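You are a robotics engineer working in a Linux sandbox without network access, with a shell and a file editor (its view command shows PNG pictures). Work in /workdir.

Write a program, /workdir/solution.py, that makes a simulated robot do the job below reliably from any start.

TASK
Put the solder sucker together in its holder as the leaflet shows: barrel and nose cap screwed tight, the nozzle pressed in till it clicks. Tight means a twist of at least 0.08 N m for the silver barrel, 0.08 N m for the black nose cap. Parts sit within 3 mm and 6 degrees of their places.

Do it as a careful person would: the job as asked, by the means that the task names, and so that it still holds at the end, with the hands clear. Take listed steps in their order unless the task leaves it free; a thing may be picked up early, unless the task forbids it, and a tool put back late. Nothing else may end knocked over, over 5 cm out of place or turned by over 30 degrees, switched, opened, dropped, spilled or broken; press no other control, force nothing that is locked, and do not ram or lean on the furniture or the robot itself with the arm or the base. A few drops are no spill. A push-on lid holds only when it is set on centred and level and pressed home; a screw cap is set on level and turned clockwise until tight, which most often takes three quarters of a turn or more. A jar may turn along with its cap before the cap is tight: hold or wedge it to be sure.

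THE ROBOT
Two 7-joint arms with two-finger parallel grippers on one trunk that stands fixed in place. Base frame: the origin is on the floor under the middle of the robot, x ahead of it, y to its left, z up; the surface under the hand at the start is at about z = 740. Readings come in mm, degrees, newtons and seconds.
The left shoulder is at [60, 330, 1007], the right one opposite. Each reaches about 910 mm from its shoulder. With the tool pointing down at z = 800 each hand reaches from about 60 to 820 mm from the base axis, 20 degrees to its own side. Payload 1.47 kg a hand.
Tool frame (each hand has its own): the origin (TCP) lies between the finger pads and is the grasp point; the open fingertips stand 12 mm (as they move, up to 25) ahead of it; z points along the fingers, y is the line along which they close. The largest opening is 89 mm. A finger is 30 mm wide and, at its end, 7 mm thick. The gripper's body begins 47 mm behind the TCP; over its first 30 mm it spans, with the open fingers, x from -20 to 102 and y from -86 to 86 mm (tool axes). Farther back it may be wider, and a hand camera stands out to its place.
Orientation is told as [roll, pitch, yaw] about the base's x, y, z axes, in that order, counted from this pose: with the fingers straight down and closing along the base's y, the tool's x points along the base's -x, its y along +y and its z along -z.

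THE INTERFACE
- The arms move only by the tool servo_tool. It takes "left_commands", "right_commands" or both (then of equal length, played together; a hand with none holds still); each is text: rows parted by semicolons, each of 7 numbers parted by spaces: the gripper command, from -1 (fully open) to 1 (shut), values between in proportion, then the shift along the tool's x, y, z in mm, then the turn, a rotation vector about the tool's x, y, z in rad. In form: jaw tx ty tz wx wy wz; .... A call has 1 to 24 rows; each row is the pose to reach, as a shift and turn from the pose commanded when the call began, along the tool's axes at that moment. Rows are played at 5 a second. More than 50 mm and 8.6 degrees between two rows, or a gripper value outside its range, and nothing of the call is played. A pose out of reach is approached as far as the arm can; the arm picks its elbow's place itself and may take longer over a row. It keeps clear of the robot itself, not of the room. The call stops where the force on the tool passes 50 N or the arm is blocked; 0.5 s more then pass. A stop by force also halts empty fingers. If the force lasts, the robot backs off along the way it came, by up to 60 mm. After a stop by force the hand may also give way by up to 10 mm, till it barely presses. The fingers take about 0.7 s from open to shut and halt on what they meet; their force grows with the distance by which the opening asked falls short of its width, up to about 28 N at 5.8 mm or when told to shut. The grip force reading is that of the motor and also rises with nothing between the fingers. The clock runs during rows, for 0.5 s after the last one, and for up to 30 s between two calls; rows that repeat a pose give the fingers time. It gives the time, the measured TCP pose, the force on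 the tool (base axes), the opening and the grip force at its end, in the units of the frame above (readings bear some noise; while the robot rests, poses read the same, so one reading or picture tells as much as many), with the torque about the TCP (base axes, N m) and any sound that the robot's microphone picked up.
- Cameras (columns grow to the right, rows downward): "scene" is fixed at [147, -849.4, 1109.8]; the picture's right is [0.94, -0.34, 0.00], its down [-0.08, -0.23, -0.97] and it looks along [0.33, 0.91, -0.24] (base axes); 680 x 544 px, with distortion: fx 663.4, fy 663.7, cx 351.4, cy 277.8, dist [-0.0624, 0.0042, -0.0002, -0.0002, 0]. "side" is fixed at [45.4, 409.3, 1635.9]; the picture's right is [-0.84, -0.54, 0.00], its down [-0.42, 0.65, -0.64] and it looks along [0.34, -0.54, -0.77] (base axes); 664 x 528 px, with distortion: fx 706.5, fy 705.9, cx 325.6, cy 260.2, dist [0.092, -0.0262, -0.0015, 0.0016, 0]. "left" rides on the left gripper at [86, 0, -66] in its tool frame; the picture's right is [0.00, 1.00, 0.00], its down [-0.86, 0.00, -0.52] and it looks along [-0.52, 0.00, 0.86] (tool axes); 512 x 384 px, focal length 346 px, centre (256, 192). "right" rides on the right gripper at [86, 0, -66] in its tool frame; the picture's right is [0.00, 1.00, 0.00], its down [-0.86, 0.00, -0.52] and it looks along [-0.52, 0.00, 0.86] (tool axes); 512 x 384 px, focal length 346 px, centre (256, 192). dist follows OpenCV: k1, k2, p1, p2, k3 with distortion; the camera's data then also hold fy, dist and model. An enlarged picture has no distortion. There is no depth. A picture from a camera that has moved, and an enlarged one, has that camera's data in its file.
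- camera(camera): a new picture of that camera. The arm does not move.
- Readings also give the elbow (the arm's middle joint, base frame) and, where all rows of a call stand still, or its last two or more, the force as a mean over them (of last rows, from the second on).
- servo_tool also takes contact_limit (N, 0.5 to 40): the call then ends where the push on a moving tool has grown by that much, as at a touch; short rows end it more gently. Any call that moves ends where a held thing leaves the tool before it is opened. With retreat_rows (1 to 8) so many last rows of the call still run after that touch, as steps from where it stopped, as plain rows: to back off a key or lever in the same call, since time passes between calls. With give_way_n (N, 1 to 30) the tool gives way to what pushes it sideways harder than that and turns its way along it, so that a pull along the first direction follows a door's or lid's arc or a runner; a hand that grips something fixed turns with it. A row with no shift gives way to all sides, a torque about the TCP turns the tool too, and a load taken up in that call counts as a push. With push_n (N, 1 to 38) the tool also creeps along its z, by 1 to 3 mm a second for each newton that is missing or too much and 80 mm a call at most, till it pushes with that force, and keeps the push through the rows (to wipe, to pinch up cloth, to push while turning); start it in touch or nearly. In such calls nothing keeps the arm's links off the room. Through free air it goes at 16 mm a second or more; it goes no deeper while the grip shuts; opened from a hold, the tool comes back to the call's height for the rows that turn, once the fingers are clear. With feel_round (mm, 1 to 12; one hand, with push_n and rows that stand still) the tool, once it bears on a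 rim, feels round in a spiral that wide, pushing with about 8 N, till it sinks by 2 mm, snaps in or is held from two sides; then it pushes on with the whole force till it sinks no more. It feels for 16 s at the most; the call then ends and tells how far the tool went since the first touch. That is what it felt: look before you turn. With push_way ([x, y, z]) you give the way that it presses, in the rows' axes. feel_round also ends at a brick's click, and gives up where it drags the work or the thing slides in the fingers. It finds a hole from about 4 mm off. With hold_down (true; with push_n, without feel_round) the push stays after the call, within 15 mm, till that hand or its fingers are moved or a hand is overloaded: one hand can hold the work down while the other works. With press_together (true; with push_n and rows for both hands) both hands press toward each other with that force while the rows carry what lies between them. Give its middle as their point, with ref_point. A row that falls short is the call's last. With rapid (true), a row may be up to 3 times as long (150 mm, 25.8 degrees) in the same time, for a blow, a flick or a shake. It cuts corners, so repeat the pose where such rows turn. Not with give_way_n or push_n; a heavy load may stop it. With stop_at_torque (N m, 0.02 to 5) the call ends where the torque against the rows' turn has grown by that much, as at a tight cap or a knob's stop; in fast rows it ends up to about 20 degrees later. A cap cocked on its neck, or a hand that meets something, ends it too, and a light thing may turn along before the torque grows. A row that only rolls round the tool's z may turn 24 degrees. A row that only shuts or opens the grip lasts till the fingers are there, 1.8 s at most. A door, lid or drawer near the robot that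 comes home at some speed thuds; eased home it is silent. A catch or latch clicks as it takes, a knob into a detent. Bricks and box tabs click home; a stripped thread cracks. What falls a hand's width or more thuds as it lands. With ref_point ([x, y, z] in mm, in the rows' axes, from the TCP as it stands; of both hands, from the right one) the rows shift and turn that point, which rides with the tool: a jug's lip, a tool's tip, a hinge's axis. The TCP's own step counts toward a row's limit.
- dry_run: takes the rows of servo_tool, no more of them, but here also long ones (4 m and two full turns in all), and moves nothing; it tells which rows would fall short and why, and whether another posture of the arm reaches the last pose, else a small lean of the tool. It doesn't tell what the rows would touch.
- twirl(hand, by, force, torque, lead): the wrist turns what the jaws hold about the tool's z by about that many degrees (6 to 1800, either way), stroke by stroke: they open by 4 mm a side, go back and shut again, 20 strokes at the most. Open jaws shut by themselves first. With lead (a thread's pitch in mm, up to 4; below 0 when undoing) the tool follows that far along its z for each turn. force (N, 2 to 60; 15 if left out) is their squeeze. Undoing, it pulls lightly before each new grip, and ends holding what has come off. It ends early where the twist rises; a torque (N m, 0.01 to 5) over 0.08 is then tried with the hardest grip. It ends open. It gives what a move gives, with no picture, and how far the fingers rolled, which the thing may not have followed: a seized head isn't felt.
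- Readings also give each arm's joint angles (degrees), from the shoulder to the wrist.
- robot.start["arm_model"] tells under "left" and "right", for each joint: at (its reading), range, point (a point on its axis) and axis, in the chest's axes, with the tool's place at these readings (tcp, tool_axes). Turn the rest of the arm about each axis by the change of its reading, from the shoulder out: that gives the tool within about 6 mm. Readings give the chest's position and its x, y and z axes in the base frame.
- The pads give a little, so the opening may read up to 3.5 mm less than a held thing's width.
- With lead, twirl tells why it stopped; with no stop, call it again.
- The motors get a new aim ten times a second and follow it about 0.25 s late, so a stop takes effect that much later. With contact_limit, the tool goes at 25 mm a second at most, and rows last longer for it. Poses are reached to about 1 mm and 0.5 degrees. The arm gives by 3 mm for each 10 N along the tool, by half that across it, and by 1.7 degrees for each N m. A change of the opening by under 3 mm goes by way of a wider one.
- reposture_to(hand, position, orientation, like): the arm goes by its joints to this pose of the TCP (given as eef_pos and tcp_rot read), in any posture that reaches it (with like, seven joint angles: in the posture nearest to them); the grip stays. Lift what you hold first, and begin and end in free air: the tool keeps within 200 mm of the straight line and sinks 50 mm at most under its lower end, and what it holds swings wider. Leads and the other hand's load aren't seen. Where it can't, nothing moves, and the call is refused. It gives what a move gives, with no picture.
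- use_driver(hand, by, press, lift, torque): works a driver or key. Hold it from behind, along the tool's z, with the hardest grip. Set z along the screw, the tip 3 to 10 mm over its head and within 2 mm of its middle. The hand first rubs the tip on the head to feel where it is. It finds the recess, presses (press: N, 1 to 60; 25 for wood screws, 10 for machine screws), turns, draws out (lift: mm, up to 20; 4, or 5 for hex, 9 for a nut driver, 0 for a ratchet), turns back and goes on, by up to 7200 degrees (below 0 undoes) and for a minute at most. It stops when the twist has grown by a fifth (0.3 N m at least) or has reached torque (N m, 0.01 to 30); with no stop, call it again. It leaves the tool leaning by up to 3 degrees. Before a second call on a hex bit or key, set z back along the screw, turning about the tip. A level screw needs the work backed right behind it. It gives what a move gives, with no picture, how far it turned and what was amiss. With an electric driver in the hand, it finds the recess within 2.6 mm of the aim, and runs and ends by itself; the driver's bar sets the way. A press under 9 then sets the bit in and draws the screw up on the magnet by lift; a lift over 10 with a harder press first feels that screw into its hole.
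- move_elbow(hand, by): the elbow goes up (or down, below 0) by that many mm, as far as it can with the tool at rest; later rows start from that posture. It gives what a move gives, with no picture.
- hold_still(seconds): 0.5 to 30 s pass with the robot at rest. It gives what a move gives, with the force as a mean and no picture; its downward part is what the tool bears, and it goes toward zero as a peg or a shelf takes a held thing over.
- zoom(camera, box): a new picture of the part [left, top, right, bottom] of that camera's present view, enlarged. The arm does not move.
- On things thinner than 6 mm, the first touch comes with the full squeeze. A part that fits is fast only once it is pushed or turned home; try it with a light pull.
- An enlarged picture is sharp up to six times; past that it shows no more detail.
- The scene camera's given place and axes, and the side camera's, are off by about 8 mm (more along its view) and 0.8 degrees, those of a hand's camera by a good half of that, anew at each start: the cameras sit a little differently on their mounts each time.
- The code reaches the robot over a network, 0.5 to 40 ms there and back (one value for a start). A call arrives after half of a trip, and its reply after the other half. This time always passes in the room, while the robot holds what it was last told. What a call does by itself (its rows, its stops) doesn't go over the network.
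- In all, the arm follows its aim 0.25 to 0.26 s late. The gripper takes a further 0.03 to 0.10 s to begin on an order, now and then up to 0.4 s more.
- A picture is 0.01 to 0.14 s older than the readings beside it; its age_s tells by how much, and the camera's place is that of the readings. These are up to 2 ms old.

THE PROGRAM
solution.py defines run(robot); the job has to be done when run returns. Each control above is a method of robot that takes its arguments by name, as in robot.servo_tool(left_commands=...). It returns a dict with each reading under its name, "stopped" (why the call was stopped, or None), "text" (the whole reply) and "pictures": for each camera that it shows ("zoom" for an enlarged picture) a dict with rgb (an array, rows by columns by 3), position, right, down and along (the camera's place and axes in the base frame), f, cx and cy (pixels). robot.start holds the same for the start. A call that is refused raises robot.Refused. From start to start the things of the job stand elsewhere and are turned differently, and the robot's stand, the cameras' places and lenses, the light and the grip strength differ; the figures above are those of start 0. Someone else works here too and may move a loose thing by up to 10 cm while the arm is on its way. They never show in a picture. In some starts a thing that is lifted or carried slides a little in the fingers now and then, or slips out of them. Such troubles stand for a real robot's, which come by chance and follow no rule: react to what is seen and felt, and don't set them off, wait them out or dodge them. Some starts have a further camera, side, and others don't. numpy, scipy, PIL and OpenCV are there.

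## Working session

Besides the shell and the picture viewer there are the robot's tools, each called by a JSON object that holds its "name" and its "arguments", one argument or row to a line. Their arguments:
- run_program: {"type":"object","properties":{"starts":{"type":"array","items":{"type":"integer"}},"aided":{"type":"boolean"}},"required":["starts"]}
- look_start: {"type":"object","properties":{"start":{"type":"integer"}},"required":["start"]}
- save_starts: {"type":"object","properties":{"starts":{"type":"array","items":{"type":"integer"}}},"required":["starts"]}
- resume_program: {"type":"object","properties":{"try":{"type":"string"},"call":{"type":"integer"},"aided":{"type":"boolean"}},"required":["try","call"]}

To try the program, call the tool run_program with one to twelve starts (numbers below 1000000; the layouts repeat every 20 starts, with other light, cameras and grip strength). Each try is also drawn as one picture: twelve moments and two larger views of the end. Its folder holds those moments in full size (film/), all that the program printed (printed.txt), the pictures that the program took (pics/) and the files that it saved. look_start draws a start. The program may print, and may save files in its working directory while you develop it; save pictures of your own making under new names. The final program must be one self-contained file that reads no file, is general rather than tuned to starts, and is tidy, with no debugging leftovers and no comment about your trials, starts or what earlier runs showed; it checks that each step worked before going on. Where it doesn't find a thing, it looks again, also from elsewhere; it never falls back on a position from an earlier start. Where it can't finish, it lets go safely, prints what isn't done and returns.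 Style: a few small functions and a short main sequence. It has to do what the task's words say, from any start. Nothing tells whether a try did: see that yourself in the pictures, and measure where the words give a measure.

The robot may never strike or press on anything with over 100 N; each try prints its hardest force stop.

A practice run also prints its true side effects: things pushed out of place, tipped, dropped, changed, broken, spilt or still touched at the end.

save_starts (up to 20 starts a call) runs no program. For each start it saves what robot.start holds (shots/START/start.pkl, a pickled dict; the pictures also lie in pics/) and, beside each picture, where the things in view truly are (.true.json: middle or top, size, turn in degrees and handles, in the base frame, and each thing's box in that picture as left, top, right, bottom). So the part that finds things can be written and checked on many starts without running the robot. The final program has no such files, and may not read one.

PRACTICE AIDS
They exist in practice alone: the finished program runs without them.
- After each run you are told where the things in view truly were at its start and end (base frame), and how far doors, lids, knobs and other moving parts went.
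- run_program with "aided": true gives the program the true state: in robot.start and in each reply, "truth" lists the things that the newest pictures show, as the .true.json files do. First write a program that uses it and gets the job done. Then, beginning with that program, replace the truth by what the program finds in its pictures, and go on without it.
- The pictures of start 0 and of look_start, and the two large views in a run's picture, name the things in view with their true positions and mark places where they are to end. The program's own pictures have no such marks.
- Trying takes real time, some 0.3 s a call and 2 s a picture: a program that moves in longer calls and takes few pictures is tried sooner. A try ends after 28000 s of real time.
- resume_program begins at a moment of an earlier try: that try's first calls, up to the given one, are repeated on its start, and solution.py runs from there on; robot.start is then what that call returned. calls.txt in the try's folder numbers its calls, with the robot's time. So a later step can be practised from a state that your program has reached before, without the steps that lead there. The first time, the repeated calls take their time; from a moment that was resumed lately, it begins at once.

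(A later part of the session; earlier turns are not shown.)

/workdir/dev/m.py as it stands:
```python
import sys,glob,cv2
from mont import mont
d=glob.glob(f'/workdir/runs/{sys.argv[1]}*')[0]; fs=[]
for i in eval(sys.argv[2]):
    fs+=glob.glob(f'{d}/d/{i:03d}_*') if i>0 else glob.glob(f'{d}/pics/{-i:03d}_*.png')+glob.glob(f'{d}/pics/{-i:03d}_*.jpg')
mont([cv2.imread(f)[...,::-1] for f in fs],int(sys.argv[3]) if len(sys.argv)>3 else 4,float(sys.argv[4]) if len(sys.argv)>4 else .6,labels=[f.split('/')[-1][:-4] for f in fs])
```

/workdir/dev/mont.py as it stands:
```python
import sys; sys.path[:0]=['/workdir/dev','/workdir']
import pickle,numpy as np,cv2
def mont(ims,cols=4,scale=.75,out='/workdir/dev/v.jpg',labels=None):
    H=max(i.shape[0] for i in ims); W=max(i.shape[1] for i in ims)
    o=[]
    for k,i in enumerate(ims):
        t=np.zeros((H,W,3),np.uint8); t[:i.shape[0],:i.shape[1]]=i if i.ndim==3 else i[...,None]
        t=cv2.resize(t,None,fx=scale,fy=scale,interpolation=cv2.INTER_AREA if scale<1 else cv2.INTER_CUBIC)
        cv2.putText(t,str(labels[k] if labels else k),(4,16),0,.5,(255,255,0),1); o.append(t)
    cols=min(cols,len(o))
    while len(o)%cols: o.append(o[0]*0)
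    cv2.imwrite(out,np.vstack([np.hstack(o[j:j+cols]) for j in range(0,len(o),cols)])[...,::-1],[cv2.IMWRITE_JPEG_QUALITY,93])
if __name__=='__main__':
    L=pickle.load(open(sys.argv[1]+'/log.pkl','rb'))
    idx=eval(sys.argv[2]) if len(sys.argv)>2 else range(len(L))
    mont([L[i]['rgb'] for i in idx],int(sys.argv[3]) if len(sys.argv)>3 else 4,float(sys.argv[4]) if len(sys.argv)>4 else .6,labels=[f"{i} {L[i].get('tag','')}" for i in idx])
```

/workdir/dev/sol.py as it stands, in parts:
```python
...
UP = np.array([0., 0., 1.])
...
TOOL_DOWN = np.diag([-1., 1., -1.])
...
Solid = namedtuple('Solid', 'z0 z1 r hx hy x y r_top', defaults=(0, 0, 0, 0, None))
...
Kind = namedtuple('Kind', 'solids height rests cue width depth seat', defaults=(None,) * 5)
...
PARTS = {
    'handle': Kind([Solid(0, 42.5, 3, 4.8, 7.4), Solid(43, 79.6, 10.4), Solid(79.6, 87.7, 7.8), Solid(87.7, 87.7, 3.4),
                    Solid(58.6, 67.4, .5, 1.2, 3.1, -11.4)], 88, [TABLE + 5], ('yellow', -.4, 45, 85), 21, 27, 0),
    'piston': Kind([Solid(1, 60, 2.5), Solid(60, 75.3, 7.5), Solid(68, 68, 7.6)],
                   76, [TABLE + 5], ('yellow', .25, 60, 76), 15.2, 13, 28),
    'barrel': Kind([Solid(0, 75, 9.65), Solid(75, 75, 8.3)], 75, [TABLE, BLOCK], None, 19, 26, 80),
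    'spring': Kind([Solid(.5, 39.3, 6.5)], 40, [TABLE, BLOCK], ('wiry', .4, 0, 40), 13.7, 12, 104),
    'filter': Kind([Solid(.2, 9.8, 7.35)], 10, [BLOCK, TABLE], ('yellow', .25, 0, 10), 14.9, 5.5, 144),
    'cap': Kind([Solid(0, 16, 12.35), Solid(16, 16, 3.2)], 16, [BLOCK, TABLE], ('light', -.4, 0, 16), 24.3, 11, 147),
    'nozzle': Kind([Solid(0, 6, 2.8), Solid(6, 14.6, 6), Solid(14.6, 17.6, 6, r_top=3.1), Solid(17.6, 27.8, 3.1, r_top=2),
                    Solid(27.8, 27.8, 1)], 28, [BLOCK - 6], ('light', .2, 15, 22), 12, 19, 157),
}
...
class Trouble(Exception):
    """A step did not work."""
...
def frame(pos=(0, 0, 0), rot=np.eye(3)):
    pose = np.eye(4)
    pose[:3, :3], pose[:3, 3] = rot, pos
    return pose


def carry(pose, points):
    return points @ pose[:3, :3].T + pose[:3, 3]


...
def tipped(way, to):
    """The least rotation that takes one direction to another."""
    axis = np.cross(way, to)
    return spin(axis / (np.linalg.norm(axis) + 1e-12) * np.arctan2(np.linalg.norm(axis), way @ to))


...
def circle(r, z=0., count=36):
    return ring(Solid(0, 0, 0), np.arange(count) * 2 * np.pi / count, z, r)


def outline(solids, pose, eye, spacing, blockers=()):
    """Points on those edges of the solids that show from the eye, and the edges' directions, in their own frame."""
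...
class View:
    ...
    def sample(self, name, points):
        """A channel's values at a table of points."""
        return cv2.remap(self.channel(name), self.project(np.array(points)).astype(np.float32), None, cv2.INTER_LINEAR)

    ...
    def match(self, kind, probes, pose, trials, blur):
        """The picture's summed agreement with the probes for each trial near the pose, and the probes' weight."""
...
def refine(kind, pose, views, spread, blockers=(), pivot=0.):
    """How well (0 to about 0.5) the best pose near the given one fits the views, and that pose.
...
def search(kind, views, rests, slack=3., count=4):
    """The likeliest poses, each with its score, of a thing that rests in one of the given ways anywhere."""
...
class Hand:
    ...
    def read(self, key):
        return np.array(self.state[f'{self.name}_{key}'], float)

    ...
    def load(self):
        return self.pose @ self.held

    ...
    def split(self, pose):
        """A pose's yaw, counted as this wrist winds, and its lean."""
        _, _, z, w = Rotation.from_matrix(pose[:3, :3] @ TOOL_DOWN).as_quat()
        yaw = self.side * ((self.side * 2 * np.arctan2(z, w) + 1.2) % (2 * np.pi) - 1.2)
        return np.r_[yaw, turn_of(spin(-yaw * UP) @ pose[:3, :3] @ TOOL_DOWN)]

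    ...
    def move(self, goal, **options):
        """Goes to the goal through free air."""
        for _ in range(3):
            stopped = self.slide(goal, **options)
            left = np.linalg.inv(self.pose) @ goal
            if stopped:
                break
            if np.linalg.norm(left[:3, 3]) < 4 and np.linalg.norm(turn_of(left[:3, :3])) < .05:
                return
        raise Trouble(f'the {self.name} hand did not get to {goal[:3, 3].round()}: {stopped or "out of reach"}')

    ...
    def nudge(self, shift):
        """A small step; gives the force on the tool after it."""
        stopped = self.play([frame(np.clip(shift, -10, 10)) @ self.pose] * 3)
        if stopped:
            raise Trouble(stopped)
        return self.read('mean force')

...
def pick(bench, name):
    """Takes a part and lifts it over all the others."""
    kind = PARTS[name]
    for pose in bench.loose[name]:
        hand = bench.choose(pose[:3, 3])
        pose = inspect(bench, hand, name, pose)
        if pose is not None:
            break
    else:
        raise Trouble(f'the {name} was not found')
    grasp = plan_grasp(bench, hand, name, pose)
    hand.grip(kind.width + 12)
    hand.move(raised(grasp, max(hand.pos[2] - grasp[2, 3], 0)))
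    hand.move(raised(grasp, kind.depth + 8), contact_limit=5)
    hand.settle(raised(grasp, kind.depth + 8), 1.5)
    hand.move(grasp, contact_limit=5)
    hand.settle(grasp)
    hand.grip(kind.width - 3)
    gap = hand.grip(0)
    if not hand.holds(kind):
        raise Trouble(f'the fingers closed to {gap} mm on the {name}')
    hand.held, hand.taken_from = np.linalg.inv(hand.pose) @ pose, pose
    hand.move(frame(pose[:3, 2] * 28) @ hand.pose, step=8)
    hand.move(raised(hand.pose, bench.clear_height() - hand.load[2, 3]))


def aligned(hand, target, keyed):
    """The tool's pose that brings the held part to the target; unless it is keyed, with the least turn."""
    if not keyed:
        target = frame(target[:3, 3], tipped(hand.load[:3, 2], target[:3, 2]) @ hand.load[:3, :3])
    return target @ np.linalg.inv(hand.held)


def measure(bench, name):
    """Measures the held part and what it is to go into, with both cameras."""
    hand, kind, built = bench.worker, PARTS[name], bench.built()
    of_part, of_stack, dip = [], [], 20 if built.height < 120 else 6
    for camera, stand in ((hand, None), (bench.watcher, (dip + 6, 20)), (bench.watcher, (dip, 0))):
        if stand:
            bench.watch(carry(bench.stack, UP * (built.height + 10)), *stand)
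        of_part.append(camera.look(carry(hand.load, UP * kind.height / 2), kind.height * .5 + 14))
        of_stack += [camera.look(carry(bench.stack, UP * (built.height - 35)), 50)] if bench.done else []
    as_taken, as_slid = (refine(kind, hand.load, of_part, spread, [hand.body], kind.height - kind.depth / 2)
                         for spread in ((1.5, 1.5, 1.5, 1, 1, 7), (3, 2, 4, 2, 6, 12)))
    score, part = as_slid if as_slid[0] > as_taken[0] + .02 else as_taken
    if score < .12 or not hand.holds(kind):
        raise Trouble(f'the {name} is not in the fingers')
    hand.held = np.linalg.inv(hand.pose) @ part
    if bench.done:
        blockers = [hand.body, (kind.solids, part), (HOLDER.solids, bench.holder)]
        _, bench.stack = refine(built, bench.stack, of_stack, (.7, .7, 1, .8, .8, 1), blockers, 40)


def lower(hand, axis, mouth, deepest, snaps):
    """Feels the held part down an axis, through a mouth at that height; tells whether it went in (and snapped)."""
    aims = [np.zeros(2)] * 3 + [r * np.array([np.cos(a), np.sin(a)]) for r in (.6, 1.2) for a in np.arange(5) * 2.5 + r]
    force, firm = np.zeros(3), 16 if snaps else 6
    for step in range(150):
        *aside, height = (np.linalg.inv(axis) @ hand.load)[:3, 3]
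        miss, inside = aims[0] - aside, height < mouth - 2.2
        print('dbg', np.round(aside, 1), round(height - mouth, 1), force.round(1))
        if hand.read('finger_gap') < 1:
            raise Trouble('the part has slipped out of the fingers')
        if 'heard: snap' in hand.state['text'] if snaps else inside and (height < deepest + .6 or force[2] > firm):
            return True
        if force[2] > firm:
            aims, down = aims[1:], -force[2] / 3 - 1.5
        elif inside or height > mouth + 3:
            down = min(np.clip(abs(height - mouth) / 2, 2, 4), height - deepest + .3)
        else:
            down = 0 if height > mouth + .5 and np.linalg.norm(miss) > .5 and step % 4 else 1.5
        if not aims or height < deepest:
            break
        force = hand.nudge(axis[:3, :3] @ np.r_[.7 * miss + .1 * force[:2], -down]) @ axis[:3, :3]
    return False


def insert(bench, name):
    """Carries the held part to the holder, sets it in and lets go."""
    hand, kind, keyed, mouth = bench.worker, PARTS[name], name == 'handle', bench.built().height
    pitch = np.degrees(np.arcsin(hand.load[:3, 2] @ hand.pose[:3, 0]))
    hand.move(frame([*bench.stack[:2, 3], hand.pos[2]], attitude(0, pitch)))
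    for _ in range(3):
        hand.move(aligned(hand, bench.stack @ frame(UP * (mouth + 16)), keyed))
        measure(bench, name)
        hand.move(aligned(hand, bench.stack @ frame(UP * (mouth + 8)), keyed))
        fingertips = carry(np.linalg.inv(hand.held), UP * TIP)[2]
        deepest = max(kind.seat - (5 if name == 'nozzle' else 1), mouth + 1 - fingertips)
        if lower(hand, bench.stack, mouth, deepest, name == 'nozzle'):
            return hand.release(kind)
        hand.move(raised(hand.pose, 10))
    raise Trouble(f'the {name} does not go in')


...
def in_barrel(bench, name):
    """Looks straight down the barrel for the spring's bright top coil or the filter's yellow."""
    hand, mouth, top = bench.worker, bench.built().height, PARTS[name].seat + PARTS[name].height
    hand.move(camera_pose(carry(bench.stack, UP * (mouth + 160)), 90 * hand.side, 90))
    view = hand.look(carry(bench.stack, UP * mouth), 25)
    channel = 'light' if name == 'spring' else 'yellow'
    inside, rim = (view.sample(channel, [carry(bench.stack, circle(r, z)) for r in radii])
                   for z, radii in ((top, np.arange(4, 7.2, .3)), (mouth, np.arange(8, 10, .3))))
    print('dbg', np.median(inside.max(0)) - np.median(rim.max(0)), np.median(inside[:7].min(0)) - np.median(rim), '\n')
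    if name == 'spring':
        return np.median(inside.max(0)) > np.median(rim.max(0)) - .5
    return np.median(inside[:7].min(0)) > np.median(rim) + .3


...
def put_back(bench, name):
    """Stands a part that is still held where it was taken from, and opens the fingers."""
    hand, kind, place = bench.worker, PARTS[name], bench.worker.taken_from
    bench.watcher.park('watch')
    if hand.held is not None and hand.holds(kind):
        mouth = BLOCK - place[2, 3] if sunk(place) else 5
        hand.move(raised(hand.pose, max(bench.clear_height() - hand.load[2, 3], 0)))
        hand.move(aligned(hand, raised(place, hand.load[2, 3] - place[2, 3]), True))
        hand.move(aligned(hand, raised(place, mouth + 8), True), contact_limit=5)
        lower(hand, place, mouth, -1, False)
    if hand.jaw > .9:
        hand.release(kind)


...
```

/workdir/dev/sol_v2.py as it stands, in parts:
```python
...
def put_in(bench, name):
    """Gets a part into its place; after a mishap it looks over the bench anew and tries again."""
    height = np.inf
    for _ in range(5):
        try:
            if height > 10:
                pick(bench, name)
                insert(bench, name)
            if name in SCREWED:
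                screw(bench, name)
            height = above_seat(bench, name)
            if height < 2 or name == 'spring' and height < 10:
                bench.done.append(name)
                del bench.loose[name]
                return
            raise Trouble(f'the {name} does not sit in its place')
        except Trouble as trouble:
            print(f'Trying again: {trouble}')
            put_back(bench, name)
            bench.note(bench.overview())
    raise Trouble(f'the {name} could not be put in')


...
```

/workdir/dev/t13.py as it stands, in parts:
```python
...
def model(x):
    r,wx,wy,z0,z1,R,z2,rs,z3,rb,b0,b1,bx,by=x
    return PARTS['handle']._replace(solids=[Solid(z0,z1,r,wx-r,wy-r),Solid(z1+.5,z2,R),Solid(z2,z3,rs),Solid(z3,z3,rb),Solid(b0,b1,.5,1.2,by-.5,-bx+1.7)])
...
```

```bash
cd /workdir/dev; cp sol.py sol_v3.py
python - <<'E'
import re,glob
for d in sorted(glob.glob('/workdir/runs/021*')):
    t=open(d+'/o.txt').read()
    print(d[-7:],[(round(float(a),2),round(float(b),2)) for a,b in re.findall(r'(-?\d+\.\d+(?:e-\d+)?) (-?\d+\.\d+(?:e-\d+)?) \n;',t)], 'lower steps',[l.count(';') for l in t.split('\n') if l.count('];')>2])
E
grep -n "fit cap" -A0 ../runs/021_start87/o.txt | sed 's/.*fit cap/fit cap/' | cut -c1-170; grep '^\[' ../runs/021_start87/o.txt | sed -n 6p | cut -c1-900
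```

```text
start80 [(-1.85, -1.87), (-0.1, -1.57), (0.56, 0.01), (0.82, 0.81)] lower steps [17, 24, 14, 14, 8, 9, 9]
start82 [(-1.54, -1.88), (-0.02, -1.23), (0.29, -0.01), (0.8, 0.73)] lower steps [17, 25, 13, 13, 6, 9, 11]
start83 [(-1.81, -2.04), (-0.0, -1.34), (0.34, -0.01), (0.8, 0.76)] lower steps [16, 25, 13, 13, 8, 26, 11]
start85 [(-1.67, -2.07), (-0.21, -1.44), (0.58, -0.01), (0.8, 0.77)] lower steps [19, 23, 13, 16, 6, 9, 11]
start86 [(-1.48, -1.89), (-0.04, -1.47), (0.48, 0.01), (0.79, 0.75)] lower steps [16, 24, 14, 14, 8, 9, 11]
start87 [(-0.51, -1.71), (-0.0, -1.39), (0.5, 0.0), (0.81, 0.79)] lower steps [15, 23, 13, 13, 11, 53, 54, 55, 15, 7, 10]
start89 [(-1.5, -1.87), (-0.01, -1.5), (0.63, -0.0), (0.8, 0.75)] lower steps [20, 26, 13, 16, 8, 15, 12]
start91 [(-1.87, -1.97), (-0.24, -1.29), (0.66, 0.01), (0.78, 0.79)] lower steps [15, 25, 19, 13, 12, 53, 9, 11]
fit cap 0.41 foot [545.26  18.7  765.87] axis [0. 0.] yaw 0.0 | moved [-1.24  0.7  -0.13] top [-1.24  0.7  -0.13] pics [47, 48]
fit cap 0.39 foot [ 485.78 -197.88  919.04] axis [ 1.19 -1.32] yaw -4.7 | moved [0.02 1.01 0.37] top [0.35 0.65 0.36] pics [49, 50, 51]
--
fit cap 0.42 foot [ 485.26 -199.37  919.6 ] axis [1.24 0.31] yaw -8.5 | moved [ 0.21 -0.07 -0.04] top [ 0.47  0.05 -0.04] pics [55, 56, 57]
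--
fit cap 0.32 foot [ 485.59 -200.    919.42] axis [ 0.77 -1.55] yaw -13.9 | moved [-0.58  0.79 -0.1 ] top [-0.4   0.35 -0.11] pics [61, 62, 63]
--
fit cap 0.11 foot [ 487.85 -199.72  889.7 ] axis [-1.29 -0.15] yaw -1.2 | moved [ 2.13  0.08 -5.65] top [ 1.68  0.01 -5.66] pics [67, 68]
fit cap 0.45 foot [544.76  17.91 766.07] axis [0. 0.] yaw 0.0 | moved [-0.24 -0.09  0.07] top [-0.24 -0.09  0.07] pics [69, 70]
fit cap 0.38 foot [ 486.58 -199.86  920.53] axis [ 0.33 -0.52] yaw -4.2 | moved [ 0.54 -0.17  0.27] top [ 0.52 -0.32  0.27] pics [71, 72, 73]
--
fit cap 0.37 foot [ 484.79 -199.68  895.27] axis [-1.    0.46] yaw -0.5 | moved [-0.27  0.12 -0.2 ] top [-0.56  0.2  -0.2 ] pics [77, 78]
[0.2 0.1] 8.1 [0. 0. 0.]; [ 0.  -0.4] 4.1 [ 0.1  0.2 -0.5]; [-0.1 -0.2] 1.4 [ 0.2 -0.2 -0.4]; [-0.   0.1] 0.3 [-0.  -0.  -0.2]; [0.7 0.5] 0.0 [-0.8  0.2  3.5]; [-0.3  0.3] -0.1 [-0.6 -0.2  5.3]; [0.5 0.5] 0.1 [-0.3  0.1  7.3]; [-0.4 -0.7] 0.0 [-0.1  0.3  2.6]; [ 0.1 -0. ] -0.1 [-0.1  0.   3.7]; [0.1 0.4] -0.2 [-0.2  0.4  5.7]; [1.1 0.6] -0.1 [-0.7 -0.   9.2]; [-1.6 -1.3] 0.0 [-0.   0.1  1.2]; [-0.7  0.3] -0.1 [-0.1  0.4  3.8]; [0.8 0.4] -0.2 [-0.1 -0.1  6.3]; [-0.3 -0.9] 0.9 [0.2 0.2 0.2]; [0.2 0.1] 0.7 [ 0.3 -0.1  0. ]; [0.6 0.5] 0.0 [0.1 0.3 1.8]; [0.9 0.9] -0.1 [-0.5  0.2  4.3]; [0.8 1. ] -0.4 [-0.4  0.1  8.1]; [-0.4 -0.8] 0.2 [ 0.1 -0.1  1.4]; [0.1 0.2] -0.1 [0.1 0.5 2.4]; [-0.3  0.7] -0.3 [-0.6 -0.1  6.5]; [-1.1 -0.4] 0.7 [ 0.1 -0.1  0. ]; [-0.3 -1.4] 0.9 [-0.   0.1  0. ]; [ 0.6 -0.1] 1.6 [-0.4  0.1 -0.2]; [0.5 0.2] 0.0 [-0.2 -0.2  1.1]; [0.7 0.3] -0.1 [-0.5 -0.   4.3]; [0.9 0.2] -0
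```

```bash
cd /workdir/dev; python - <<'E'
import re,glob
for d in sorted(glob.glob('/workdir/runs/02[01]*')):
    t=open(d+'/o.txt').read().split('\n'); last=None; out=[]
    for l in t:
        m=re.match(r'((?:\[.*?\] \S+ \[.*?\]; )+)',l)
        if m and last=='cap':
            st=re.findall(r'\[(.*?)\] (\S+) \[(.*?)\]; ',m[1]); a=st[-1]
            out.append(f"n{len(st)} ax[{ax}] end [{a[0]}] {a[1]} F[{a[2]}]")
        m=re.search(r'fit (cap|nozzle) \S+ foot \[.*?\] axis \[(.*?)\]',l)
        if m: last=m[1]; ax=m[2]
    print(d[-7:],out)
E
python m.py 021_start87 "[49,50,51,52,53,54]" 3 1
```

```text
start61 ['n9 ax[ 0.8  -0.87] end [0.4 0.8] -4.9 F[-0.2  0.2 -0.7]']
start63 []
start64 ['n7 ax[-0.41  0.44] end [ 0.3 -0.2] -4.1 F[-0.1 -0.8 -0.6]']
start68 ['n13 ax[-0.26  0.64] end [-0.3  0.3] -5.3 F[ 0.1 -0.4  2.5]']
start73 ['n8 ax[ 0.63 -1.53] end [ 0.6 -0.3] -4.6 F[-0.5  1.2 -0.7]']
start75 ['n8 ax[-0.75 -0.39] end [-0.  -0.6] -4.6 F[ 0.5 -0.4 -0.3]']
start77 ['n9 ax[ 0.77 -0.65] end [-0.4  0.2] -4.9 F[0.2 0.2 1.4]']
start78 ['n6 ax[ 0.66 -1.36] end [-0.1 -0.1] -3.2 F[-0.2 -0.  -0.2]']
start80 ['n9 ax[ 0.86 -1.35] end [-1.2 -1.2] -4.7 F[0.  0.9 0.8]']
start82 ['n9 ax[-0.2  -0.89] end [0.1 0.1] -4.3 F[ 0.5  0.  -0.9]']
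start83 ['n26 ax[ 0.94 -3.52] end [ 0.5 -0.8] -4.9 F[-0.2  0.3  0.1]']
start85 ['n9 ax[ 0.87 -1.48] end [-0.6  0.1] -4.5 F[-0.  -0.1 -0.2]']
start86 ['n9 ax[-0.18 -1.1 ] end [0.  0.3] -4.4 F[-0.3  0.7 -0.7]']
start87 ['n53 ax[ 1.19 -1.32] end [ 1.2 -0.3] -0.3 F[-0.6 -0.   6.4]', 'n54 ax[1.24 0.31] end [ 0.9 -0.7] 0.0 F[-0.6  0.5  9.3]', 'n55 ax[ 0.77 -1.55] end [ 1.  -0.4] -0.0 F[-0.5  0.1  6. ]', 'n15 ax[ 0.77 -1.55] end [-0.1  0.5] -4.5 F[-2.7 -0.4  9.1]', 'n7 ax[ 0.33 -0.52] end [-1.   0.5] -4.9 F[ 0.1  0.8 -0.6]']
start89 ['n15 ax[ 0.58 -1.38] end [0.6 0. ] -3.6 F[-0.  0. -0.]']
start91 ['n53 ax[ 0.65 -0.5 ] end [ 0.8 -0.5] -0.2 F[-0.3  0.2  7.8]', 'n9 ax[ 1.88 -1.51] end [0.  0.6] -4.6 F[-0.3  1.  -0.7]']
```

View /workdir/dev/v.jpg

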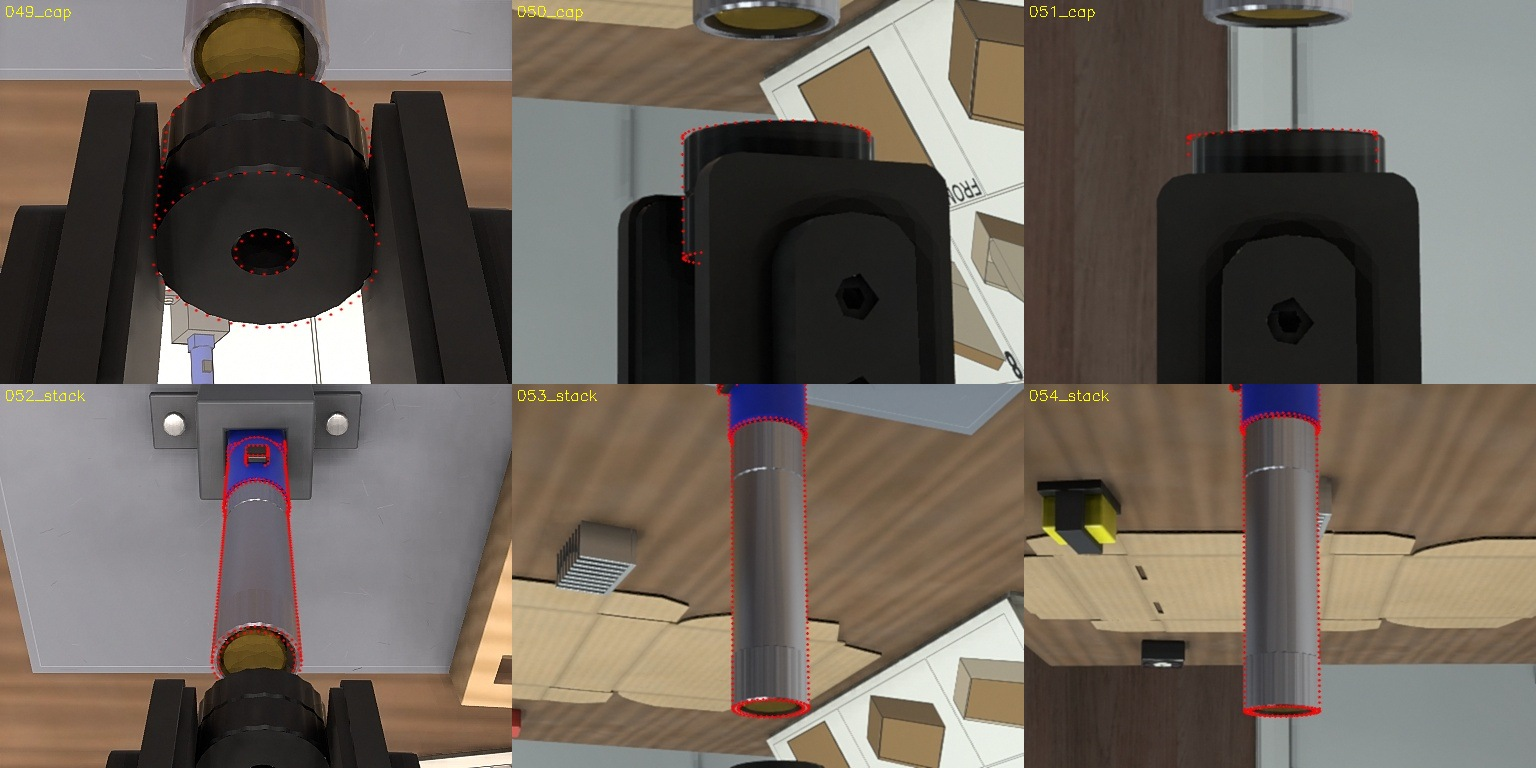

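```bash
cd /workdir/dev; cat > tune.py <<'E'
import pickle,glob,numpy as np,cv2,sys,time
import sol
from sol import *
M={
'cap':(lambda R,H,r,R2:[Solid(0,H,R),Solid(H,H,r)] if R2 is None else [Solid(0,8,R),Solid(8,H,R2),Solid(H,H,r)],[12.2,16,3.4,12.2]),
'nozzle':(lambda rs,z1,R,z2,z3,r3,z4,r4,rb:[Solid(0,z1,rs),Solid(z1,z2,R),Solid(z2,z3,R,r_top=r3),Solid(z3,z4,r3,r_top=r4),Solid(z4,z4,rb)],[2.8,6,6,14.6,17.6,3.1,27.8,2,1]),
'barrel':(lambda R,H,r:[Solid(0,H,R),Solid(H,H,r)],[9.65,75,8.3]),
'filter':(lambda R,z0,z1:[Solid(z0,z1,R)],[7.35,.2,9.8]),
'piston':(lambda z0,r,z1,z2,R,z3,R3:[Solid(z0,z1,r),Solid(z1,z2,R),Solid(z3,z3,R3)],[1,2.5,60,75.3,7.5,68,7.6]),
}
for name in sys.argv[1:]:
    fn,x=M[name]; x=np.array(x,float); model=lambda x:PARTS[name]._replace(solids=fn(*x))
    F=[]
    for d in sorted(glob.glob('/workdir/runs/021_*/fits.pkl')):
        for f in pickle.load(open(d,'rb')):
            if f['name']==name and f['score']>.2 and len(f['views'])==3 and (not F or F[-1]['d']!=d): f['d']=d; F.append(f)
    def total(x):
        K=model(x); t=0
        for f in F:
            q=f['result']; m=[v.match(K,outline(K.solids,q,v.pos,1.,f['blockers']),q,q[None],.2) for v in f['views']]
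            t+=sum(a[0] for a,b in m)/(sum(b for a,b in m)+20)
        return t/len(F)
    print(name,len(F),round(total(x),4))
    for it in range(4):
        for f in F:
            f['result']=refine(model(x),f['pose'],f['views'],(1.5,1.5,1.5,.3,1,0),f['blockers'],f['pivot'])[1]
        for i in range(len(x)):
            st=np.array([-.4,-.2,-.1,0,.1,.2,.4])
            sc=[total(x+np.eye(len(x))[i]*s) for s in st]; x[i]+=st[np.argmax(sc)]
        print(it,round(max(sc),4),x.round(2),flush=True)
    for f in F:
        h=np.linalg.inv(f['blockers'][0][1])@f['result']; h0=np.linalg.inv(f['blockers'][0][1])@f['pose']
        print('   in hand',carry(h,UP*f['pivot']).round(1),np.degrees(h[:2,2]).round(1),' prior',carry(h0,UP*f['pivot']).round(1),np.degrees(h0[:2,2]).round(1))
E
export OMP_NUM_THREADS=1; (python tune.py cap filter barrel > /tmp/a.txt 2>&1 &) ; python tune.py nozzle piston > /tmp/b.txt 2>&1; sleep 5; cat /tmp/a.txt; grep -v "in hand" /tmp/b.txt
```

```text
cap 8 0.3642
0 0.4292 [12.2 15.8  3.6 12.1]
1 0.4323 [12.2 15.7  3.6 12.1]
2 0.429 [12.2 15.7  3.6 12.1]
3 0.4299 [12.2 15.7  3.6 12.1]
   in hand [-0.2 -0.3 20.4] [-0.6 -0.1]  prior [-0.1  0.2 20.2] [-0.2 -0.1]
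   in hand [ 0.1 -0.8 19.6] [-0.8  0.2]  prior [ 0.5 -0.  20.4] [-0.2  0.1]
   in hand [ 0.6 -0.3 19. ] [-1.  -0.6]  prior [-0.1  0.2 20.1] [0.  0.3]
   in hand [-0.5 -0.  20.7] [-1.  -0.6]  prior [-0.4 -0.1 20.9] [-0.3 -0.3]
   in hand [ 0.2  0.4 20.3] [ 0.1 -0.1]  prior [ 0.2  0.4 20.6] [0.5 0.1]
   in hand [ 0.1  0.  20.2] [-0.5 -0.1]  prior [ 0.2 -0.6 20.7] [ 0.3 -0. ]
   in hand [ 0.9 -0.6 19.8] [-0.4 -0.1]  prior [ 0.4  0.  20.3] [0.2 0.1]
   in hand [-0.  -0.2 20.4] [-0.6 -0.1]  prior [ 0.2 -0.1 20.7] [-0.  0.]
filter 8 0.3429
0 0.3419 [7.35 0.1  9.9 ]
1 0.3552 [ 7.25  0.   10.  ]
2 0.3609 [ 7.25  0.   10.  ]
3 0.3619 [ 7.25  0.   10.  ]
   in hand [ 0.3 -0.1 23.1] [-1.2  0.4]  prior [ 0.4  0.  23.8] [-0.5  0.2]
   in hand [ 0.2 -0.7 22.1] [ 0.6 -0.3]  prior [ 0.  -0.1 23.3] [-0.1 -0.1]
   in hand [-0.6 -0.4 23.2] [0.4 0.3]  prior [-0.1  0.5 23.7] [0.2 0.2]
   in hand [ 0.5 -0.5 22.5] [-0.3 -0.4]  prior [ 0.4 -0.3 23.1] [-0.1 -0.4]
   in hand [-0.8 -0.4 22.6] [ 0.9 -0.2]  prior [-0.4  0.1 23.4] [0. 0.]
   in hand [-0.1  0.4 21.9] [-0.3 -0.1]  prior [ 0.3 -0.5 23.4] [ 0.1 -0.1]
   in hand [-0.2 -0.6 22.8] [-0.2  0.3]  prior [-0.2  0.2 23.8] [0.4 0.2]
   in hand [-0.2  0.1 22.5] [-0.   0.2]  prior [-0.2 -0.3 23.6] [0.1 0.1]
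barrel 8 0.4664
0 0.4646 [ 9.65 74.9   8.4 ]
1 0.4669 [ 9.65 74.9   8.5 ]
2 0.4663 [ 9.65 74.9   8.6 ]
3 0.4694 [ 9.65 74.9   8.6 ]
   in hand [ 0.3 -0.4 12.6] [ 0.1 -0.3]  prior [ 0.1 -0.2 13.5] [-0. -0.]
   in hand [-0.3 -0.4 12.2] [0.1 0. ]  prior [-0.4 -0.3 12.9] [0.1 0.1]
   in hand [ 0.2 -0.1 12.3] [-0.3  0.1]  prior [ 0.3 -0.4 12.7] [-0.1 -0.1]
   in hand [-0.3  0.6 12.6] [-0.5  0.3]  prior [-0.  -0.4 12.2] [-0.1  0.1]
   in hand [ 0.3  0.8 12.5] [0.6 0.7]  prior [ 0.  -0.4 13.2] [ 0.  -0.3]
   in hand [-0.  -0.1 12.5] [0.1 0.1]  prior [ 0.5 -0.5 12.9] [ 0.  -0.2]
   in hand [ 0.2 -0.4 11.6] [0.6 0. ]  prior [ 0.2  0.2 12.5] [0.1 0.2]
   in hand [ 0.8 -0.1 12.2] [ 0.3 -0. ]  prior [ 0.2  0.1 12.8] [0.  0.1]
nozzle 8 0.2742
0 0.2931 [ 2.6  6.   5.9 14.5 18.   3.  27.7  2.   1. ]
1 0.3059 [ 2.6  6.   5.9 14.5 18.4  3.  27.6  2.   1. ]
2 0.3109 [ 2.6  6.   5.9 14.5 18.5  3.  27.5  2.   1. ]
3 0.3124 [ 2.6  6.   5.9 14.5 18.5  3.  27.5  2.   1. ]
piston 8 0.4513
0 0.4517 [ 1.   2.4 60.1 74.9  7.4 67.9  7.6]
1 0.4725 [ 1.1  2.4 60.2 74.5  7.4 68.   7.6]
2 0.4795 [ 1.2  2.4 60.2 74.4  7.5 68.   7.5]
3 0.4806 [ 1.2  2.4 60.2 74.4  7.5 68.   7.5]
```

```bash
cd /workdir/dev; ls ../runs/021_start87/pics | head -5; ls ../runs/021_start87/pics | wc -l; python - <<'E'
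import glob,json,cv2,numpy as np
from mont import mont
ims=[]
for d in ('021_start87','021_start91'):
  for f in sorted(glob.glob(f'/workdir/runs/{d}/pics/*.json')):
    j=json.load(open(f))
    p=j.get('position') or j.get('pos')
    if p and 1055<p[2]<1070 and j['along'][2]<-.97:
        g=glob.glob(f[:-5]+'.*g')[0]; ims.append(cv2.imread(g)[...,::-1])
print(len(ims)); 
if ims: mont(ims[:8],4,.6)
E
```

```text
000_left.json
000_left.png
000_right.json
000_right.png
000_scene.json
316
8
```

View /workdir/dev/v.jpg

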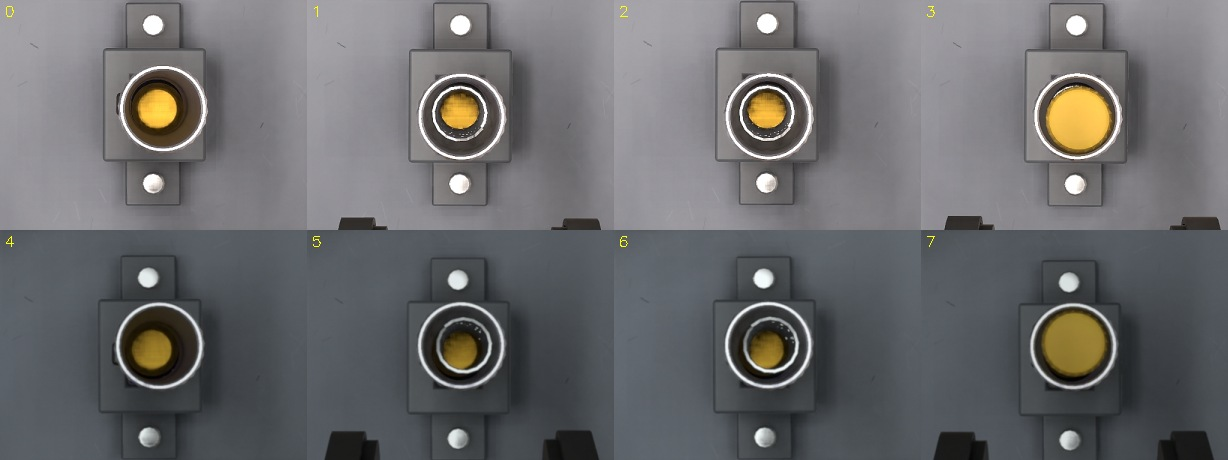

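```bash
cd /workdir/dev; python - <<'E'
s=open('sol.py').read()
def rep(a,b,n=1):
    global s
    assert s.count(a)==n,(s.count(a),a)
    s=s.replace(a,b)
rep("[Solid(1, 60, 2.5), Solid(60, 75.3, 7.5), Solid(68, 68, 7.6)]","[Solid(1.2, 60.2, 2.4), Solid(60.2, 74.7, 7.45), Solid(68, 68, 7.5)]")
rep("Solid(75, 75, 8.3)","Solid(75, 75, 8.4)")
rep("[Solid(.2, 9.8, 7.35)]","[Solid(0, 10, 7.25)]")
rep("[Solid(0, 16, 12.35), Solid(16, 16, 3.2)]","[Solid(0, 15.8, 12.15), Solid(15.8, 15.8, 3.6)]")
rep('''[Solid(0, 6, 2.8), Solid(6, 14.6, 6), Solid(14.6, 17.6, 6, r_top=3.1), Solid(17.6, 27.8, 3.1, r_top=2),
                    Solid(27.8, 27.8, 1)]''','''[Solid(0, 6, 2.6), Solid(6, 14.5, 5.9), Solid(14.5, 18.4, 5.9, r_top=3), Solid(18.4, 27.6, 3, r_top=2),
                    Solid(27.6, 27.6, 1)]''')
rep('''    hand.held, hand.taken_from = np.linalg.inv(hand.pose) @ pose, pose
''','''    if name != 'handle':
        pose = frame(pose[:3, 3], tipped(-grasp[:3, 2], pose[:3, 2]) @ grasp[:3, :3] @ TOOL_DOWN)
    hand.held, hand.taken_from = np.linalg.inv(hand.pose) @ pose, pose
''')
rep('''    as_taken, as_slid = (refine(kind, hand.load, of_part, spread, [hand.body], kind.height - kind.depth / 2)
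                         for spread in ((1.5, 1.5, 1.5, 1, 1, 7), (3, 2, 4, 2, 6, 12)))
''','''    tilt, roll = kind.height / 60, 7 * (name == 'handle')
    as_taken, as_slid = (refine(kind, hand.load, of_part, spread, [hand.body], kind.height - kind.depth / 2)
                         for spread in ((1.5, 1, 1.5, tilt, tilt, roll), (3, 1, 4, tilt, 6, 2 * roll)))
''')
a=s.index('def lower('); b=s.index('def insert(')
s=s[:a]+'''def lower(hand, axis, mouth, deepest, snaps=False):
    """Feels the held part down an axis, through a mouth at that height; tells whether it went in (and snapped)."""
    firm = 16 if snaps else 6
    for aim in [np.zeros(2), *circle(.7, 0, 3)[:, :2]]:
        force = np.zeros(3)
        for step in range(60):
            *aside, height = (np.linalg.inv(axis) @ hand.load)[:3, 3]
            miss, inside, blocked = aim - aside, height < mouth - 2.2, force[2] > firm
            print('dbg', np.round(aside, 1), round(height - mouth, 1), force.round(1))
            if hand.read('finger_gap') < 1:
                raise Trouble('the part has slipped out of the fingers')
            if 'heard: snap' in hand.state['text'] if snaps else inside and (blocked or height < deepest + .6):
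                return True
            if blocked or height < deepest:
                break
            if inside or height > mouth + 3:
                down = min(np.clip(abs(height - mouth) / 2, 2, 4), height - deepest + .3)
            else:
                down = 0 if height > mouth + .5 and np.linalg.norm(miss) > .45 and step % 4 else 1.5
            force = hand.nudge(axis[:3, :3] @ np.r_[.7 * miss + .1 * force[:2], -down]) @ axis[:3, :3]
        hand.nudge(axis[:3, 2] * (force[2] / 3 + mouth + 2.5 - height))
    return False


'''+s[b:]
rep("lower(hand, place, mouth, -1, False)","lower(hand, place, mouth, -1)")
rep('''    for _ in range(3):
        hand.move(aligned(hand, bench.stack @ frame(UP * (mouth + 16)), keyed))''','''    for _ in range(5):
        hand.move(aligned(hand, bench.stack @ frame(UP * (mouth + 16)), keyed))''')
rep('''    channel = 'light' if name == 'spring' else 'yellow'
    inside, rim = (view.sample(channel, [carry(bench.stack, circle(r, z)) for r in radii])
''','''    _, axis = refine(Kind([Solid(mouth, mouth, r) for r in (8.4, 9.6)], mouth), bench.stack, [view], (2, 2, 0, 0, 0, 0))
    inside, rim = (view.sample('light' if name == 'spring' else 'yellow', [carry(axis, circle(r, z)) for r in radii])
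''')
open('sol.py','w').write(s)
E
python -c "import hooks"; cat ../solution.py
```

```text
import sys; sys.path.insert(0,'/workdir/dev')
from hooks import run
```

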